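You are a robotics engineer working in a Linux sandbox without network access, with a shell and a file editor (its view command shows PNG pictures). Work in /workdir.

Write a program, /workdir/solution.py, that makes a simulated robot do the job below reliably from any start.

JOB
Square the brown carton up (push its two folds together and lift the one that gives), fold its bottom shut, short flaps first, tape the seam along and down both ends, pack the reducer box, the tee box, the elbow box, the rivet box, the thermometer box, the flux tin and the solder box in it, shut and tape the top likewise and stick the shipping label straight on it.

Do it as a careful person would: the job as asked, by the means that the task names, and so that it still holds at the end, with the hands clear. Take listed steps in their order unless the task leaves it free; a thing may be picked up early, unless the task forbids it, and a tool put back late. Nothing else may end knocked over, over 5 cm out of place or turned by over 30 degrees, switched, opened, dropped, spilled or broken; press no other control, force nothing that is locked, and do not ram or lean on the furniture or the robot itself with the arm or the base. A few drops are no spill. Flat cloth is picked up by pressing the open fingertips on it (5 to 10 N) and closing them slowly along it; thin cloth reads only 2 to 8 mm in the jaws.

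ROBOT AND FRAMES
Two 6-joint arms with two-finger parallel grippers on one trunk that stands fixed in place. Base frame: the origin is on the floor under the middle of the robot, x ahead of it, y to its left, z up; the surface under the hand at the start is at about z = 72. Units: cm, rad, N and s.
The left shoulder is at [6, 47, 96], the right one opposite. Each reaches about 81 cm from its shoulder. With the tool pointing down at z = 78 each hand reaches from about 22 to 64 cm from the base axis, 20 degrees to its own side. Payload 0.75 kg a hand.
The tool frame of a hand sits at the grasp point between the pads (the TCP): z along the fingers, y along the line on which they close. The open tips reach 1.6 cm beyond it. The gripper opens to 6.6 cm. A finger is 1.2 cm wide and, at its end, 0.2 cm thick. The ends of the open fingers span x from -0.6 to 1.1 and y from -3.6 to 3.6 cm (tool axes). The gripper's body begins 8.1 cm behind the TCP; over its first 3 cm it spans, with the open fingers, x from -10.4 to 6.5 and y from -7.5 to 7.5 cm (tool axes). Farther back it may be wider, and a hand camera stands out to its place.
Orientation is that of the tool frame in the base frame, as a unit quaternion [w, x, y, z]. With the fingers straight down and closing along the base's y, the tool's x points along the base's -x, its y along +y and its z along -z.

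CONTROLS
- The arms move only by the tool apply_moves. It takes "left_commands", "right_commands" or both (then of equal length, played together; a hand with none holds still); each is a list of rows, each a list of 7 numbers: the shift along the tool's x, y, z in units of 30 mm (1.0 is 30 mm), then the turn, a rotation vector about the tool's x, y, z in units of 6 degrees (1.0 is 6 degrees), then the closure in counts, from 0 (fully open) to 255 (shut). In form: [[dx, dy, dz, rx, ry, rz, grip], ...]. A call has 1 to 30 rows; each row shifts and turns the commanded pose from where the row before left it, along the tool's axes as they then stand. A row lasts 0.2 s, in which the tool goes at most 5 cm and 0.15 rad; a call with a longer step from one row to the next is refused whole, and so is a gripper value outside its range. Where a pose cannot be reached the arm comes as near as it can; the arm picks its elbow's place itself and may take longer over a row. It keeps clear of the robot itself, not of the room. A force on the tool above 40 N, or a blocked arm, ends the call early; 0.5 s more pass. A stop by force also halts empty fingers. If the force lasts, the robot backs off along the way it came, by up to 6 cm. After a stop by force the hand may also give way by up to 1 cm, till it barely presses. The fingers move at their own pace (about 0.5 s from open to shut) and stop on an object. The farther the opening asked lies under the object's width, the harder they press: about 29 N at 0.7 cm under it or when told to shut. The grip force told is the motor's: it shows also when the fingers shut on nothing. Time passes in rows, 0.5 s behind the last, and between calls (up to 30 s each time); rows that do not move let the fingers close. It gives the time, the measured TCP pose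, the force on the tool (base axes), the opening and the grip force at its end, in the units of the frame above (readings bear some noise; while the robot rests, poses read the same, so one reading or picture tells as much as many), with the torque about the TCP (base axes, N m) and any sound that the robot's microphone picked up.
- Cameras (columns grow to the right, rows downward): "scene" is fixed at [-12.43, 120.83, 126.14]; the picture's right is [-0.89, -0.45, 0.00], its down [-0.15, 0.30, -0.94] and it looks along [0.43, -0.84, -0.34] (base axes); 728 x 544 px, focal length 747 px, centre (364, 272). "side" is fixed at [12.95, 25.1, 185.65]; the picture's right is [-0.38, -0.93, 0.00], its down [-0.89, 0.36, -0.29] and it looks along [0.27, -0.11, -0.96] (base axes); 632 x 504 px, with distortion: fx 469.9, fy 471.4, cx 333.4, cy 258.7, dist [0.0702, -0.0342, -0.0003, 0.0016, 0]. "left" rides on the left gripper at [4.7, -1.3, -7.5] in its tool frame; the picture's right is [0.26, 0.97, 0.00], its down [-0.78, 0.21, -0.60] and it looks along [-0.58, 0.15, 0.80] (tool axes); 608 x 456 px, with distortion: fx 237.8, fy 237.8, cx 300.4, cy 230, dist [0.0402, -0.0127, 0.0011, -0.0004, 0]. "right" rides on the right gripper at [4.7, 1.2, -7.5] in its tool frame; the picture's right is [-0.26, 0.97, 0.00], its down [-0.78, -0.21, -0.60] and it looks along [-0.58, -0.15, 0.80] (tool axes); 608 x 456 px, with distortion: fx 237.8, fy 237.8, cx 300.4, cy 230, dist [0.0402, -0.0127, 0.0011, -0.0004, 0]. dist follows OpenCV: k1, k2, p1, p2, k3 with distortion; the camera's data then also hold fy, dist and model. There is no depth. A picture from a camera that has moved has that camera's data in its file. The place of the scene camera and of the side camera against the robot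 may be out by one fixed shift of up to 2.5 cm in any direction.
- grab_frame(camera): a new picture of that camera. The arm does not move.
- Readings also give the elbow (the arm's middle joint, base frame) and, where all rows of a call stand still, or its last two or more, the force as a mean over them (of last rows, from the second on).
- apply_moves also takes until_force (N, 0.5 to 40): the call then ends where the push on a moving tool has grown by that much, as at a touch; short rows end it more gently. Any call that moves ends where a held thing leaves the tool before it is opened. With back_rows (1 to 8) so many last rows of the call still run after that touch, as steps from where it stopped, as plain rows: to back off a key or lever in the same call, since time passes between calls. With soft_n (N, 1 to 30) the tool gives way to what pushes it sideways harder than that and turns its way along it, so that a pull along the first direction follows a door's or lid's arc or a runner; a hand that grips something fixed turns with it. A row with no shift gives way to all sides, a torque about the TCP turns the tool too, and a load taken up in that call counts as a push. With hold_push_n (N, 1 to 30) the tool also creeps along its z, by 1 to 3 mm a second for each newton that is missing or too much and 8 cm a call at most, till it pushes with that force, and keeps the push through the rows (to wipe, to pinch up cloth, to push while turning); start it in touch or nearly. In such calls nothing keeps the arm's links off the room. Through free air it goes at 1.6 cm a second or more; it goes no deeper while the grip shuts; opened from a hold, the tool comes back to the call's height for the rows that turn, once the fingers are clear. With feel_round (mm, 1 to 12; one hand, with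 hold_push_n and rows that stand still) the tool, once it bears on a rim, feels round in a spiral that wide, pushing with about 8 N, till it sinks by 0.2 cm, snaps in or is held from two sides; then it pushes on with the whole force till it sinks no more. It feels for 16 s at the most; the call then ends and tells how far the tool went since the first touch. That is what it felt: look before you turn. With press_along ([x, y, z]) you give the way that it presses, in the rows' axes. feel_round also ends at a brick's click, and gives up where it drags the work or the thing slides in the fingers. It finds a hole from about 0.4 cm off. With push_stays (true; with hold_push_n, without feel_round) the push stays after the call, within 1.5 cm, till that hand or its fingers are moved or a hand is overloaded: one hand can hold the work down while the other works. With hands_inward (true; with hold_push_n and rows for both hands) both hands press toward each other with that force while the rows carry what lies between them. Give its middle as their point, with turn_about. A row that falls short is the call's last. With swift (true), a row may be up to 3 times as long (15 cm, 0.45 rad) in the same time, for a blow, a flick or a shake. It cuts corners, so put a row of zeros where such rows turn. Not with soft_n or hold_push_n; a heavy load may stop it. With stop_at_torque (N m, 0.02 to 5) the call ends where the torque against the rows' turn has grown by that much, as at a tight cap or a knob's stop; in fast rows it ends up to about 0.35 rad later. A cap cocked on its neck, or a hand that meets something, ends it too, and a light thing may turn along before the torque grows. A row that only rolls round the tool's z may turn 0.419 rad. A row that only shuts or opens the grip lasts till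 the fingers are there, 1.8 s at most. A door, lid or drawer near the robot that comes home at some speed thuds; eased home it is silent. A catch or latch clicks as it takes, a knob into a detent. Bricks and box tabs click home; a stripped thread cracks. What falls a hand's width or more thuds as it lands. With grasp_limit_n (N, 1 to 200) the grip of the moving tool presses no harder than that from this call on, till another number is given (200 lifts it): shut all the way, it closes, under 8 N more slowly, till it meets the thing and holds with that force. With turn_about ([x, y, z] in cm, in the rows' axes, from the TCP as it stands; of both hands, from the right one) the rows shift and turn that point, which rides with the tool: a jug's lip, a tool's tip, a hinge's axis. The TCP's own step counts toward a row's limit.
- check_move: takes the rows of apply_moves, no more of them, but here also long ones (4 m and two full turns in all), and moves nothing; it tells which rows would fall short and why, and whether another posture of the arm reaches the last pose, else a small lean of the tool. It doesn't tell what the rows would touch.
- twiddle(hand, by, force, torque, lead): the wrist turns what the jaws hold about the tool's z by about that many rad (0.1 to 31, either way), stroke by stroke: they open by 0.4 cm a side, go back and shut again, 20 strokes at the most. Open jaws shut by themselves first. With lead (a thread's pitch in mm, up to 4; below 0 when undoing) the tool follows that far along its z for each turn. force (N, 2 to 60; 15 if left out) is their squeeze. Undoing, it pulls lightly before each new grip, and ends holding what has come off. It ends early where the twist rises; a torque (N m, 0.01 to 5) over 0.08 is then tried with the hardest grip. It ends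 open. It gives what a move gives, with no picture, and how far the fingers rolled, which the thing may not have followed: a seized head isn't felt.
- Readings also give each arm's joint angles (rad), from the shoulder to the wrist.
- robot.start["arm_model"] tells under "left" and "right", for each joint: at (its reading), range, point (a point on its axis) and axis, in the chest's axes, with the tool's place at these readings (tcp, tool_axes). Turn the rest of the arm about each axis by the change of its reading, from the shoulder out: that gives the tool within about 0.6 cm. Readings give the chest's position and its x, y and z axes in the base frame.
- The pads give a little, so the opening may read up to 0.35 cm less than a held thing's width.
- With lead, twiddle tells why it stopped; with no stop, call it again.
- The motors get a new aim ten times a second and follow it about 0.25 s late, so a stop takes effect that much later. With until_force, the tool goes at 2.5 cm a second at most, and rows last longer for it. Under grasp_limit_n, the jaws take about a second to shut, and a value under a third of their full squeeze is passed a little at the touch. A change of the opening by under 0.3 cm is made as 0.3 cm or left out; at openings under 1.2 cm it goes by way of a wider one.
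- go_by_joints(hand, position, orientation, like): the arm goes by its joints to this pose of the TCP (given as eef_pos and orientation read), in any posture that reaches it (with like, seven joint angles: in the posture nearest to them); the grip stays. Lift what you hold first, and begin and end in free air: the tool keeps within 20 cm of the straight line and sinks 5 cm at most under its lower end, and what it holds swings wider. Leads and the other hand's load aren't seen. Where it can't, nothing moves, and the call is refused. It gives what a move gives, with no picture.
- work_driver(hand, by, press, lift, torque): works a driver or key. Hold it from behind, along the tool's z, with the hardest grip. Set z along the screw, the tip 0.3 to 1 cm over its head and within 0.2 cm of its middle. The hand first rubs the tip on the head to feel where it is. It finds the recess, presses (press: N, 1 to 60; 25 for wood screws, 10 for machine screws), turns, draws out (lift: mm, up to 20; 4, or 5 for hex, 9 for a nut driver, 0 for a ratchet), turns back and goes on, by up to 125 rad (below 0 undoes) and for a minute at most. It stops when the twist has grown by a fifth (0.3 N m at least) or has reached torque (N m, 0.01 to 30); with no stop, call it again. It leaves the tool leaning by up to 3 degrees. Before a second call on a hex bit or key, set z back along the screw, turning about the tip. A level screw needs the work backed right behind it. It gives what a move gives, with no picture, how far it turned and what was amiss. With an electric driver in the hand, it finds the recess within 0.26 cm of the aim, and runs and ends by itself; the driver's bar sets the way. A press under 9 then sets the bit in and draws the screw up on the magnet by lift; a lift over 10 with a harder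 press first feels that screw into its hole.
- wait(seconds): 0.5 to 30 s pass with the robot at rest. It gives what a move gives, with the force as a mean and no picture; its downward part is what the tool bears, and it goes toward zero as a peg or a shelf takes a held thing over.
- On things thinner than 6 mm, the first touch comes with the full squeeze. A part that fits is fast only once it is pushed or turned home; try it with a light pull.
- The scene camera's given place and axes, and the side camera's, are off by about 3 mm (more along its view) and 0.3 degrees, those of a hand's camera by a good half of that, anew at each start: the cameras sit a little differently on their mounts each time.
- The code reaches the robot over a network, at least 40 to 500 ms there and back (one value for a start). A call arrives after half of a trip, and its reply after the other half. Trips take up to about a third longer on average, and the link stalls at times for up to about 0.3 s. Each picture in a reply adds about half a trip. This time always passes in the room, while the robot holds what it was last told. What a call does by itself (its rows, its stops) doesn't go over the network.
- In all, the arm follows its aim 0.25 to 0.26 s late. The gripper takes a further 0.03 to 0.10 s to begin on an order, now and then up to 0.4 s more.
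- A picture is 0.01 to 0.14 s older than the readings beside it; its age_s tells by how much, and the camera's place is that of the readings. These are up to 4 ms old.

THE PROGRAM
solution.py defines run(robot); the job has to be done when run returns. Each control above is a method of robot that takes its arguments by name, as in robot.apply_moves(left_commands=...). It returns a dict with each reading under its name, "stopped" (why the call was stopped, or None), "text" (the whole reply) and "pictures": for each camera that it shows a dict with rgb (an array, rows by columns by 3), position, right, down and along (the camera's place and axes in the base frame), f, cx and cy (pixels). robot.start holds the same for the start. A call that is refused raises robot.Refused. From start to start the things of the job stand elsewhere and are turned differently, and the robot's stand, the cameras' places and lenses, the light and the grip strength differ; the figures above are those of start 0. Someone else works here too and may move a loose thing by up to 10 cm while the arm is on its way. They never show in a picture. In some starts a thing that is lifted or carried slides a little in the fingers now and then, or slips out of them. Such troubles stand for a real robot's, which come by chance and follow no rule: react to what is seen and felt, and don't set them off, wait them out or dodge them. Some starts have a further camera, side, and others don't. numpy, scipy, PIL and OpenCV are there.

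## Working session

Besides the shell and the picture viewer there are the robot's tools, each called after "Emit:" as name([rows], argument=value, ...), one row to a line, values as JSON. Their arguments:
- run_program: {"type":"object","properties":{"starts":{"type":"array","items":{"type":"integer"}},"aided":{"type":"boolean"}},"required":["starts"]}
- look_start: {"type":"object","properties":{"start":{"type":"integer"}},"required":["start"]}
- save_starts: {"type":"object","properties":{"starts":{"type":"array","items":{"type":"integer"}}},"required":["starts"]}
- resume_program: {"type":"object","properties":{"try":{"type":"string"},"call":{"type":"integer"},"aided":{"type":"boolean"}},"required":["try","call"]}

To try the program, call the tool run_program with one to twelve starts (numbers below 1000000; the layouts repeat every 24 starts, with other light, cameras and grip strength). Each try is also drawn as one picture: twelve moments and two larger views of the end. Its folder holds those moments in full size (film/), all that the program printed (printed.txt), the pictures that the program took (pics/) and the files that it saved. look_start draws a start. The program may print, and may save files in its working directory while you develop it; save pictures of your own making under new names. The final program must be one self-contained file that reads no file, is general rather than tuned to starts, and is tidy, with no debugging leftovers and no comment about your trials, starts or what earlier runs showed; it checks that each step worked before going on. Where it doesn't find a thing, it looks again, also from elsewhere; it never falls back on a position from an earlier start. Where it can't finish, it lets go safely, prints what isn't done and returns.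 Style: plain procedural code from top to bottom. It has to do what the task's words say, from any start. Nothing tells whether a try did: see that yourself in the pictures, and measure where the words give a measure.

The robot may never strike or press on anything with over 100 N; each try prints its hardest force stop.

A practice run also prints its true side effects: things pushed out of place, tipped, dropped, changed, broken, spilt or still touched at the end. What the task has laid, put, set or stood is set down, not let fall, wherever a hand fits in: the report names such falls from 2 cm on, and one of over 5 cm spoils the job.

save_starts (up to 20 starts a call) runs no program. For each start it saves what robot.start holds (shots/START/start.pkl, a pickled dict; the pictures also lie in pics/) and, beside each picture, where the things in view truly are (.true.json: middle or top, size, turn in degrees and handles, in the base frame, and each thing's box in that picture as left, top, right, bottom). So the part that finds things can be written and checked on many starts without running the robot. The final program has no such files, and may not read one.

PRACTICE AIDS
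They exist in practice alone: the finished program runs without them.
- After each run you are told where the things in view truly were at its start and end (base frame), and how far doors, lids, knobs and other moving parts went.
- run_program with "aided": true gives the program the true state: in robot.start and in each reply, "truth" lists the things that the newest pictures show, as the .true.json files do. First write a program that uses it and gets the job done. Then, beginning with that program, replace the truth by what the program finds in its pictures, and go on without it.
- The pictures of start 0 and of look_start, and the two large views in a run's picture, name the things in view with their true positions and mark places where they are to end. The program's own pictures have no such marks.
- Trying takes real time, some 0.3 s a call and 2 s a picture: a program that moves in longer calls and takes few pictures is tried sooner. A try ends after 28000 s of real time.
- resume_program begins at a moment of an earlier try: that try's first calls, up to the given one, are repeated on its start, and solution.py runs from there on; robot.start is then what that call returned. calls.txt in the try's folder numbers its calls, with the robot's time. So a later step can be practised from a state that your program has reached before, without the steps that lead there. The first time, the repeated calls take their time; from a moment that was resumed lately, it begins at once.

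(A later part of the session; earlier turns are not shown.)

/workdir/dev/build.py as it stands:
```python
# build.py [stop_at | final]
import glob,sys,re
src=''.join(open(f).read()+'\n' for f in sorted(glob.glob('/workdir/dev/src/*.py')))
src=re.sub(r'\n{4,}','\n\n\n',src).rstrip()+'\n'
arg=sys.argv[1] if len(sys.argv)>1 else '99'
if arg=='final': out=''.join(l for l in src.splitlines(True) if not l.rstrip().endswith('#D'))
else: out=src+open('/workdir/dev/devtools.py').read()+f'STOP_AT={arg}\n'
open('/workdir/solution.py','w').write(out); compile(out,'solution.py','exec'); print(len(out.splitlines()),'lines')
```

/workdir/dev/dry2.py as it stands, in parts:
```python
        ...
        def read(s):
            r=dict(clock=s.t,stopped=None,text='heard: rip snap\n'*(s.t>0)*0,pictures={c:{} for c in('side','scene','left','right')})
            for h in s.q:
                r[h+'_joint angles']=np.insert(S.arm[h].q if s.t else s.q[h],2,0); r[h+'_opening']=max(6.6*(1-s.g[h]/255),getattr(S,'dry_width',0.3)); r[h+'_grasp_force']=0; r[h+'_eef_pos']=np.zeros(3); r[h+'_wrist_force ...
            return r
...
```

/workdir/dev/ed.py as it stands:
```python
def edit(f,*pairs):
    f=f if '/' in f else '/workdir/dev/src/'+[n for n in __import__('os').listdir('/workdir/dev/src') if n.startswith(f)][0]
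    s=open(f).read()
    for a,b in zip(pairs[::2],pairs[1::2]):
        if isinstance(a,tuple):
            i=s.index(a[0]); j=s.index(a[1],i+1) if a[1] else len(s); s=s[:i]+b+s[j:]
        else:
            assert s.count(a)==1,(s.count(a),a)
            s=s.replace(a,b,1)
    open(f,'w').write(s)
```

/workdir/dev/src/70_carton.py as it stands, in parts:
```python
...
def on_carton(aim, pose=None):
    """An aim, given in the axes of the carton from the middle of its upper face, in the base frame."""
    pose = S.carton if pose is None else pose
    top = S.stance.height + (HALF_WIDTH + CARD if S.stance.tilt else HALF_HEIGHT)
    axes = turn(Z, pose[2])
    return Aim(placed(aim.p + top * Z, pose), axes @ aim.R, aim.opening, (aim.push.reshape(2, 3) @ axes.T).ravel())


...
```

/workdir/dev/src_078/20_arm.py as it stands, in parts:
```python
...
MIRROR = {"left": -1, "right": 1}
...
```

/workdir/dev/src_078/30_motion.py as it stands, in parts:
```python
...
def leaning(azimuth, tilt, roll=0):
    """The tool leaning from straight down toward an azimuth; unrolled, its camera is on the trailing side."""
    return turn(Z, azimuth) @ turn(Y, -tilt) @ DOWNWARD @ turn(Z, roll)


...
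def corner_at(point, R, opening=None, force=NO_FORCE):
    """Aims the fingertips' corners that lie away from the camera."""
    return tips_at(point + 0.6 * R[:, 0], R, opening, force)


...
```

```bash
cd /workdir; wc -l dev/src/*; cat dev/src/70_carton.py
```

```text
   123 dev/src/10_geometry.py
    82 dev/src/20_arm.py
   282 dev/src/30_motion.py
   217 dev/src/40_vision.py
   193 dev/src/50_survey.py
   183 dev/src/55_things.py
   152 dev/src/60_table.py
   474 dev/src/70_carton.py
   275 dev/src/80_tape.py
   144 dev/src/85_pack.py
    89 dev/src/90_label.py
    72 dev/src/95_run.py
  2286 total

# ---------------------------------------------------------------- squaring the carton up

FLAT_HEIGHT, LANDING = 1.3, -0.6


def at_left_fold(pose, line, inward, height, tilt=23, force=NO_FORCE):
    """The left hand's aim at the flat carton's left fold, on a line along it; the force is in the carton's axes."""
    return corner_at(placed((inward - 20.5, line, TABLE + height), pose), leaning(pose[2], tilt), 0, turn(Z, pose[2]) @ force)


def at_right_fold(pose, line, inward, height, force=NO_FORCE):
    """The open right hand with one fingertip hooked over the right fold, and the other at a height over the carton."""
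    R = turn(X, 14) @ turn(Z, -35) @ leaning(180, 0, 90)
    hook = vec(21.05 - inward, line + 0.3, TABLE + height - 0.8)
    return tips_at(placed(hook + OPEN / 2 * R[:, 1], pose), turn(Z, pose[2]) @ R, OPEN, turn(Z, pose[2]) @ force)


def waist_lever(poses, line):
    """The longer of the levers with which a push between the folds works on the arms' first joints."""
    across = np.column_stack([-sin(poses[:, 2]), cos(poses[:, 2])])
    return np.max([((poses[:, :2] - shoulder[:2]) * across).sum(1) + line for shoulder in SHOULDER.values()], 0)


def squaring_costs(poses, line):
    """How badly the flat carton lies at each pose for the hands to come down beside its folds."""
    blocks = blocks_of(set(S.things) - {"carton"})
    frames = [(vec(x, y, 0), turn(Z, yaw)) for x, y, yaw in poses]
    outline = block_points((-20.5, -13.6, TABLE + 0.5), (20.5, 13.6, TABLE + 0.6))[::2]
    costs = 3 * np.maximum(0.8 - room(outline, frames, blocks), 0) ** 2
    for hand, aim in zip(HANDS, (at_left_fold(0 * Z, line, LANDING, 0.45), at_right_fold(0 * Z, line, LANDING, FLAT_HEIGHT))):
        points = aim.p + hand_points(hand, aim.opening) @ aim.R.T
        free = room(points[points[:, 2] < TABLE + 9], frames, blocks)
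        costs += 0.6 * np.maximum(1.4 - free, 0) ** 2 + 4 * np.maximum(0.4 - free, 0) ** 2
    x, y, yaw = poses.T
    cramped = np.maximum(39 + 0.2 * (yaw + 90) - x, 0) + 0.5 * np.maximum(y - 8, 0)
    return costs + 0.6 * cramped + 0.3 * np.maximum(waist_lever(poses, line) - 33, 0) + 0.02 * np.abs(x - 41)


def plan_squaring():
    """The best pose for the flat carton, whether it has to be moved there, and the line to push along."""
    pose = S.things["carton"]
    poses = np.vstack([pose, grid(np.arange(39, 48), pose[1] + span(8, 0.5), -90 + span(8, 4))])
    lines = (-4.0, -3.0, -1.5)
    costs = np.array([squaring_costs(poses, line) + 0.02 * line for line in lines])
    best = poses[costs.min(0).argmin()]
    note("   squaring", pose, costs[:, 0], "best", best, costs.min().round(2))  #D
    return best, costs[:, 0].min() > costs.min() + 0.6, lines[costs[:, 0].argmin()]


def drag_flat_carton(goal):
    """Slides the flat carton to a pose under the fingertips of both hands."""
    start = S.things["carton"]

    def press(hand, share, height, force=0):
        points = [placed((15 * MIRROR[hand], 0, TABLE + 1 + 0.3 * MIRROR[hand] + height), start + s * (goal - start))
                  for s in (share, 0, 1)]
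        way = (points[2] - points[1]) / (norm(points[2] - points[1]) + 1) * (0 < share)
        return tips_at(points[0], leaning(40 * MIRROR[hand], 10), 0, force * (0.4 * way - Z))

    sprung = S.sizes["carton"][2]
    for hand in HANDS:
        travel(hand, press(hand, 0, 8 + sprung), press(hand, 0, 0), press(hand, 1, 0))
    move(free=True, **{hand: press(hand, 0, 2.5 + sprung) for hand in HANDS})
    move(step=1, **{hand: [press(hand, 0, 0)] + [press(hand, share, 0, 6) for share in (0, 0.02, 0.5, 1)]
                    + [press(hand, 1, 0.5), press(hand, 1, 6 + sprung)] for hand in HANDS})


def place_flat_carton():
    """Brings the flat carton to where there is room, and the hands over its folds. Returns the line to push along."""
    goal, must_move, line = plan_squaring()
    drift = np.zeros(3)
    for drags in range(4):
        if must_move:
            drag_flat_carton(goal - drift)
        pose = goal if must_move else S.things["carton"]
        travel("left", at_left_fold(pose, line, LANDING, 8), at_left_fold(pose, line, 7, 1.5, 44))
        travel("right", at_right_fold(pose, line, LANDING, 10 + S.sizes["carton"][2]), at_right_fold(pose, line, 10, 17))
        if S.sizes["carton"][2]:
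            check(not see_tube(), "the carton does not lie as it did")
        else:
            see_flat_things()
        drift += np.clip(0.5 * (S.things["carton"] - pose), -0.8, 0.8) * must_move
        goal, must_move, line = plan_squaring()
        if not must_move:
            break
    return line


def square_up():
    """Pushes the two folds together and lifts the right one, till the carton lies as a square tube."""
    line = place_flat_carton()
    pose = S.things["carton"]
    squeeze = min(28, 880 / waist_lever(pose[None], line)[0])

    def lower(height, inward=0, force=0):
        return dict(left=at_left_fold(pose, line, LANDING, 0.47 + height + high["left"], force=-force * Z),
                    right=at_right_fold(pose, line, LANDING + inward, FLAT_HEIGHT + height + high["right"], -force * Z))
< truncated lines 163-242 >
...ain."""
    hinge = vec(HALF_LENGTH + CARD, HALF_HEIGHT - CARD, -7.7)

    def fold(angle, away=0):
        inward = -X * cos(angle) - Y * sin(angle)
        point = hinge + 6 * (Y * cos(angle) - X * sin(angle)) - away * inward
        return on_carton(tips_at(point, leaning(-180 + 0.38 * angle, 75), 0, inward * crease_force(angle, 6, 27) * (away == 0)))

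    for hand, other in (HANDS, HANDS[::-1]):
        pin(hand)
        unpin(other)
    travel("left", fold(-10, 2), fold(0), fold(110))
    see_carton()
    angle = -10
    for _ in range(3):
        move(step=1, left=[fold(a) for a in np.linspace(angle, 110, 9)])
        see_carton(100, 0, 0, 0)
        angle = azimuth_of(tips_of("left") - hinge) % 360 - 90
        note("   lock angle", round(angle))  #D
        if angle > 96:
            break
    check(88 < angle < 140, "the short flap does not fold in")
    move(step=1.5, left=[fold(a, 0.3) for a in (85, 65, 45, 25)] + [fold(0, 1), fold(-10, 4)])
    unpin("right")


def square_and_lock():
    if not (S.failures and see_tube()):
        square_up()
        lock_square()
        check(see_tube(), "the carton has sprung back")


# ---------------------------------------------------------------- turning the carton

def push_round(goal):
    """Turns the standing carton clockwise on the table, with a fingertip on each end wall."""
    def push(hand, pose, away=0, up=0):
        point = -MIRROR[hand] * vec(HALF_LENGTH + CARD + away - 0.1, -6, 0) + (up - 2.5) * Z
        return on_carton(corner_at(point, leaning(90 - 90 * MIRROR[hand], 35), 0), pose)

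    if S.carton[2] - goal[2] < 15:
        return
    for hand in HANDS:
        travel(hand, push(hand, S.carton, 2.5, 6), push(hand, S.carton), push(hand, goal))
    confirm_carton()
    move(step=2.5, free=True, **{hand: push(hand, S.carton, 2) for hand in HANDS})
    move(step=1.2, spin=0.09, **{hand: [push(hand, pose) for pose in np.linspace(S.carton, goal, 6)] for hand in HANDS})
    move(step=2.5, **{hand: [push(hand, goal, 1.5), push(hand, goal, 2.5, 6)] for hand in HANDS})
    S.carton = goal
    see_carton()


def carry_round(stance, goal, grips):
    """Squeezes the end walls at these points and turns the carton a quarter turn away from the robot."""
    corners = np.array([o + a * u + b * v for o, u, v in carton_faces(S.stance, S.flaps) for a in (0, 1) for b in (0, 1)])
    corners -= S.stance.height * Z
    slants = {}

    def hold(hand, middle, axes, out=0, force=0, slant=None):
        to_wall, forward = slant or slants[hand]
        inward, pointing = MIRROR[hand] * X, -Y * sin(forward) - Z * cos(forward)
        R = frame(sin(to_wall) * inward + cos(to_wall) * pointing, np.cross(inward, pointing))
        point = vec(0, *grips[hand]) - (HALF_LENGTH + CARD + out) * inward
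        return corner_at(middle + axes @ point, axes @ R, 3.8, force * axes @ inward)

    def standing(up=0):
        return vec(*S.carton[:2], S.stance.height + up), turn(Z, S.carton[2])

    def path():
        half = (S.carton + goal) / 2
        steps = [standing(1.5)]
        for angle in range(0, 91, 15):
            height = TABLE + 2 - (corners @ turn(X, angle).T)[:, 2].min()
            steps.append((vec(*(half + (goal - half) * angle / 90)[:2], height), turn(Z, goal[2]) @ turn(X, angle)))
        return steps + [(vec(*goal[:2], stance.height - 0.1), steps[-1][1])]

    def whole_way(hand, slant=None):
        return [hold(hand, *standing(7), 3.5, slant=slant)] + [hold(hand, *step, slant=slant) for step in path()]

    def merit(hand, slant):
        aims = whole_way(hand, slant)
        free = room(hand_points(hand, 3.8), aims + [shifted(aims[0], -7 * Z)], surroundings()).min()
        return min(ease(hand, aims), 0.3) + 0.1 * min(free, 1.5) - 0.003 * norm(vec(*slant) - (53, 45))

    for hand in HANDS:
        slants[hand] = max(itertools.product((50, 54, 60), (45, 35, 55, 25)), key=partial(merit, hand))
        note("   slant", hand, slants[hand], round(merit(hand, slants[hand]), 2))  #D
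        travel(hand, *whole_way(hand))
    confirm_carton()
    move(free=True, **{hand: hold(hand, *standing(), 2) for hand in HANDS})
    move(step=0.7, **{hand: [hold(hand, *standing(), 0.5), hold(hand, *standing(), 0, 12)] for hand in HANDS})
    move(step=1.7, spin=0.1, **{hand: [hold(hand, *step, 0, 12) for step in path()] for hand in HANDS})
    middle, axes = path()[-1]
    move(step=1, **{hand: hold(hand, middle, axes, 2.5) for hand in HANDS})
    move(**{hand: hold(hand, middle + 9 * Z, axes, 5) for hand in HANDS})


def tip_over(stance, flaps, goal, grips):
    """Tips the carton into the next stance, in which its upper flaps are as given."""
    def has_tipped(place, reach):
        views = overview()
        fits = [(state, *fit_carton(views, state, place, angles, reach)) for state, angles in ((S.stance, S.flaps), (stance, flaps))]
        note("   tipped?", [round(fit[3], 2) for fit in fits])  #D
        S.stance, S.carton, S.flaps, share = max(fits, key=lambda fit: fit[3] - 0.2 * bool(fit[0].tilt))
        compare_carton(S.carton, S.flaps, share)  #D
        return S.stance == stance

    if not (S.failures and has_tipped((S.carton + goal) / 2, 15)):
        if not S.stance.tilt:
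            push_round(vec(*S.carton[:2], goal[2]))
        carry_round(stance, goal, grips)
        check(has_tipped(goal, 5), "the carton does not tip over")


def stand_up():
    tip_over(BOTTOM_UP, ((40, 68), 0, 0, 0), free_spot(39, -1, 90), {"left": (2, -1), "right": (2, 1)})


# ---------------------------------------------------------------- folding the flaps

FOR_TAPING = 39, 2, 150  # the carton's pose in which the gun reaches both ends of the seam


def on_flap(out, angle, radius, away):
    """A point off the outer face of the flap on the side `out`, and that face's normal."""
    normal = out * cos(angle) + Z * sin(angle)
    hinge = out * vec(HALF_LENGTH, HALF_WIDTH, 0)
    return hinge + radius * (Z * cos(angle) - out * sin(angle)) + (CARD + away) * normal, normal


def at_short_flap(hand, angle, away=0, rest=0):
    """Shut fingertips on the short flap at that hand's end."""
    radius = np.interp(angle, (-10, 0, 40, 60, 120), (7, 6.5, 7, 6.6, 5.2))
    point, normal = on_flap(-MIRROR[hand] * X, angle, radius, away + 0.15)
    tilt = np.interp(angle, (0, 60, 130), (32, 22, 10))
    R = leaning(180, tilt, -90) if hand == "left" else leaning(0, tilt)
    return on_carton(tips_at(point - CARD * Z, R, 0, -normal * crease_force(angle, radius, 27, rest) * (away == 0)))


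def astride_edge(point, outward, height, away=0, force=0):
    """The open left hand with one fingertip outside a wall, and the other on the flap that folds from it."""
    R = leaning(azimuth_of(outward) + 180, 15, -90)
    middle = point + (away - OPEN / 2 * cos(15)) * outward + (height - OPEN / 2 * sin(15)) * Z
    return on_carton(tips_at(middle, R, OPEN, -force * Z))


def astride_left_end(height, away=0, force=0):
    return astride_edge(vec(HALF_LENGTH + CARD, 1.5, 0), X, height, away, force)


def astride_far_side(height, away=0, force=0):
    return astride_edge(vec(1, -HALF_WIDTH - CARD, 0), -Y, height, away, force)


def pinching_far_flap(angle, radius, opening, inward=0, force=0, x=-7):
    """The right hand's fingers on both faces of the far flap."""
    fold = turn(-X, angle)
    R = fold @ leaning(0, np.interp(radius, (4.5, 10), (15, 30)))
    return on_carton(tips_at(vec(x, -HALF_WIDTH, 0) + fold @ vec(0, inward - CARD / 2, radius), R, opening, -force * Z))


def over_far_flap(angle, up=0, force=6):
    """The left fingers' flank on the far flap's edge, which it pushes straight down, so that the carton does not slide."""
    edge, face = on_flap(-Y, angle, FLAP, 0)[0], on_flap(-Y, angle, FLAP - 2.2, 0)[0]
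    R = leaning(200, 58)
    tip = vec(7.5, edge[1] - 2.2, max(edge[2] - 0.5, face[2]) + up)
    return on_carton(tips_at(tip - 0.6 * R[:, 0], R, 0, -force * Z * (up == 0)))


def pinching_near_flap(height, opening, outward=0, force=0, pose=None):
    return on_carton(tips_at(vec(-7, HALF_WIDTH + CARD / 2 + outward, height), leaning(0, 20), opening, -force * Z), pose)


def pressing_near_flap(angle, away=0, force=0):
    point, normal = on_flap(Y, angle, 6.7, away)
    R = leaning(-90, np.interp(angle, (0, 90), (35, 25)))
    return on_carton(corner_at(point, R, 0, -normal * (force + crease_force(angle, 6.7, 38)) * (away == 0)))


def leeway():
    """How far outside a wall a fingertip comes down to hold it."""
    return 1.3 + 0.4 * S.failures


def fold_short_flaps():
    """Folds both short flaps; the left hand stays on its flap and holds the carton."""
    fresh = S.flaps[0] < 30
    travel("right", backed(at_short_flap("right", -10, 1), 4), at_short_flap("right", 112),
           pinching_far_flap(0, 10, 4), pinching_far_flap(50, 0, 4))
    later = astride_left_end(8, leeway()), astride_left_end(0), over_far_flap(48, 3), over_far_flap(90)
    if fresh:
        travel("left", backed(at_short_flap("left", -10, 1), 4), at_short_flap("left", 112), *later)
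    else:
        travel("left", *later)
    confirm_carton()
    angles = [0, 20, 40, 60, 80] + ([100, 118] if S.flaps[2] < 10 else [92])
    move(step=2, free=True, right=at_short_flap("right", -10, 1),
         left=at_short_flap("left", -10, 1) if fresh else astride_left_end(5, leeway()))
    if fresh:
        move(step=1, left=[at_short_flap("left", a) for a in angles], right=[at_short_flap("right", a) for a in angles[:4]])
        move(step=2, left=[at_short_flap("left", 85, rest=62), at_short_flap("left", 58, 0.5), at_short_flap("left", 58, 3),
                           astride_left_end(8, leeway()), astride_left_end(5, leeway())])
    move(step=1, left=[astride_left_end(2, leeway(), 2), astride_left_end(-0.3, leeway(), 5), astride_left_end(-0.3, 0, 5)])
    check(tips_of("left")[2] < -0.2, "the left short flap does not go down")
    move(step=1, right=[at_short_flap("right", min(a, 108)) for a in angles[4 * fresh:]])
    S.flaps[:2] = 90, 90
    move(step=2.5, right=[at_short_flap("right", 85, rest=57), at_short_flap("right", 54, 0.5), at_short_flap("right", 54, 4),
                          on_carton(tips_at(vec(-7, -3, 10.5), leaning(0, 30), 5)), pinching_far_flap(0, 10.5, 5)])
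    see_carton(90, (10, 90), *S.flaps[2:])
    check(S.flaps[1] > 35, "the right short flap does not stay in")


def hold_near_flap():
    """Pinches the near long flap with the right hand, which then holds the carton."""
    splay = -8 * sin(S.flaps[3])
    travel("right", pinching_near_flap(11, 5, 0.7 * splay), pinching_near_flap(3, 5), pinching_near_flap(3, 5, pose=free_spot(*FOR_TAPING)))
    confirm_carton(7)
    move(free=True, right=[pinching_near_flap(10, 5, 0.7 * splay), pinching_near_flap(3, 5, 0.5 * splay)])
    move(rest=3, right=pinching_near_flap(3, 0))
    check(0.1 < opening_of("right") < 0.9, "the fingers have missed the near flap")


def fold_far_flap():
    """Pinches the far long flap at its crease and starts it over the short ones; the left hand presses it home."""
    splay = 0.4 + 5.6 * sin(S.flaps[2])
    move(step=2.5, free=True, right=[pinching_far_flap(0, 10.5, 5, splay), pinching_far_flap(0, 7, 5, splay),
                                     pinching_far_flap(0, 4, 4, 0.4)])
    settle("right")
    move(step=1, right=pinching_far_flap(0, -0.2, 2.6, 0.4, 4))
    move(rest=3, right=pinching_far_flap(0, -0.2, 0, force=4))
    check(0.1 < opening_of("right") < 0.6 and tips_of("right")[2] < 0.9, "the fingers have missed the far flap")
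    move(step=0.5, spin=0.08, right=[pinching_far_flap(angle, -0.2, 0, force=3) for angle in (20, 40, 51)])
    check(opening_of("right") < 1.2, "the far flap jams on the short ones")
    S.flaps[:3] = 90, 90, 48
    move(step=2.5, left=[astride_left_end(2, 0.8), astride_left_end(11, 0.8)])
    move(free=True, left=over_far_flap(50, 4))
    move(step=0.7, left=[over_far_flap(50, 0.5), over_far_flap(54)])
    peek("side")  #D
    move(rest=2, right=pinching_far_flap(50, 0.3, 1.4))
    peek("side", "scene")  #D
    out = [pinching_far_flap(51, radius, opening, x=x)
           for radius, opening, x in ((1.7, 1.6, -7.4), (3, 2.6, -7.8), (4.8, 4, -8.3), (5, 4, -17))]
    move(step=1.5, right=out[:2]); peek("side", "scene"); move(step=1.5, right=out[2]); peek("side", "scene"); out = out[3:]  #D
    move(step=1.5, right=out + [shifted(out[-1], 8 * Z - 2 * heading(S.carton[2]))])
    S.flaps[2] = 54
    hold_near_flap()
    move(step=0.8, left=[over_far_flap(65), over_far_flap(78, force=8), over_far_flap(92, force=13)])
    check(tips_of("left")[2] < 2, "the far flap does not go down")
    move(step=1.5, left=[over_far_flap(70, 0.3), over_far_flap(48, 0.5), over_far_flap(48, 4)])
    move(left=shifted(aimed("left"), vec(0, 8, 4)))


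def fold_first_flaps():
    """Folds the short flaps and, over them, the far long flap."""
    if S.failures:
        see_carton((0, 88), (0, 88), (-12, 60), S.flaps[3])
    if S.flaps[2] < 35:
        fold_short_flaps()
        fold_far_flap()
        see_carton(85, 85, (2, 62), S.flaps[3])
        check(S.flaps[2] > 35, "the far flap does not stay over the short ones")


def turn_for_taping():
    """Takes the carton by its near flap and turns it so that the tape gun can run along the seam."""
    goal = free_spot(*FOR_TAPING)
    if opening_of("right") > 0.9:
        hold_near_flap()
    move(step=1.5, spin=0.09, right=[pinching_near_flap(3.2, 0, pose=pose) for pose in np.linspace(S.carton, goal, 6)[1:]]
         + [pinching_near_flap(3, 0, force=3, pose=goal)])
    S.carton = goal


def fold_near_flap():
    """Folds the near long flap while the left hand holds the far one and the carton."""
    if S.failures:
        see_carton(85, 85, (30, 62), (-12, 60))
    rest = S.flaps[3]
    if rest > 35:
        return
    turn_for_taping()
    travel("left", astride_far_side(9, leeway()), astride_far_side(0))
    see_carton(85, 85, (30, 62), rest / 2)
    move(step=1.2, left=[astride_far_side(8, leeway()), astride_far_side(5, leeway(), 2),
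                         astride_far_side(0.2, leeway(), 9), astride_far_side(0.1, 0, 8)])
    check(tips_of("left")[2] < 0.6, "the far flap does not go down")
    S.flaps[2] = 88
    move(rest=2, right=Aim(*aimed("right")[:2], 4))
    move(right=backed(aimed("right"), 8))
    travel("right", backed(pressing_near_flap(rest - 8, 1), 4), pressing_near_flap(90))
    move(free=True, right=pressing_near_flap(rest - 8, 1))
    move(step=1, right=[pressing_near_flap(angle) for angle in np.linspace(rest + 2, 75, 5)] + [pressing_near_flap(92, force=3)])
    move(step=2, right=[pressing_near_flap(60, 0.3), pressing_near_flap(40, 2), backed(pressing_near_flap(30, 4), 12)],
         left=[astride_far_side(3, 0.8), astride_far_side(8, 0.8), shifted(astride_far_side(8, 0.8), vec(-5, 12, 3))])
    see_carton(85, 85, (30, 62), (2, 62))
    check(S.flaps[3] > 35, "the near flap does not stay in")
```

```bash
cd /workdir/dev; python3 - <<'E'
exec(open('ed.py').read())
edit('70', """        return on_carton(corner_at(point, leaning(90 - 90 * MIRROR[hand], 35), 0), pose)""",
"""        return on_carton(corner_at(point, leaning(180, 45) if hand == "left" else leaning(-45, 35, 45), 0), pose)""")
E
grep -n "MIRROR =" src/*; cd ..; python3 dev/build.py; cd dev; time OMP_NUM_THREADS=1 python3 dry2.py 11 7 2>&1 | tail -30
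```

```text
src/20_arm.py:5:MIRROR = {"left": -1, "right": 1}
2415 lines
  STRETCH hover_over:2086 left 0.23
  CLEAR hover_over:2086 left fixed -1.1
  CLEAR pack:2118 left fixed -2.2
  CLEAR pack:2119 left fixed -2.7
  CLEAR pack:2120 left fixed -1.1
  STRETCH pack:2124 left 0.23
  CLEAR pack:2124 left fixed 0.3
  CLEAR pack:2119 left order board 0.0
  HOP take_gun:1826 right
  HOP park:1142 right
The label lies 0 degrees off the carton's edges.
The carton is packed, taped and labelled.
== 7 time 863 cpu 10
  HOP lock_square:1425 left
  HOP carry_round:1502 right
  HOP fold_short_flaps:1602 right
  HOP fold_short_flaps:1608 left
  HOP take_gun:1826 right
  HOP seam_is_taped:1966 right
  LIMIT push_round:1461 left joint 4 -2.22
  SINGULAR push_round:1461 left 0.08
  LIMIT push_round:1462 left joint 4 -2.32
  HOP carry_round:1502 left
  HOP carry_round:1502 right
  HOP spread_long_flaps:2016 left
  HOP spread_long_flaps:2016 right
  CLEAR pack:2119 left order board 0.1
  HOP take_gun:1826 right
  BODY take_label:2175 right [21.8 -32.2 85.7] 5.5
  HOP park:1142 right
real	0m19.106s
user	0m18.349s
sys	0m0.354s
```

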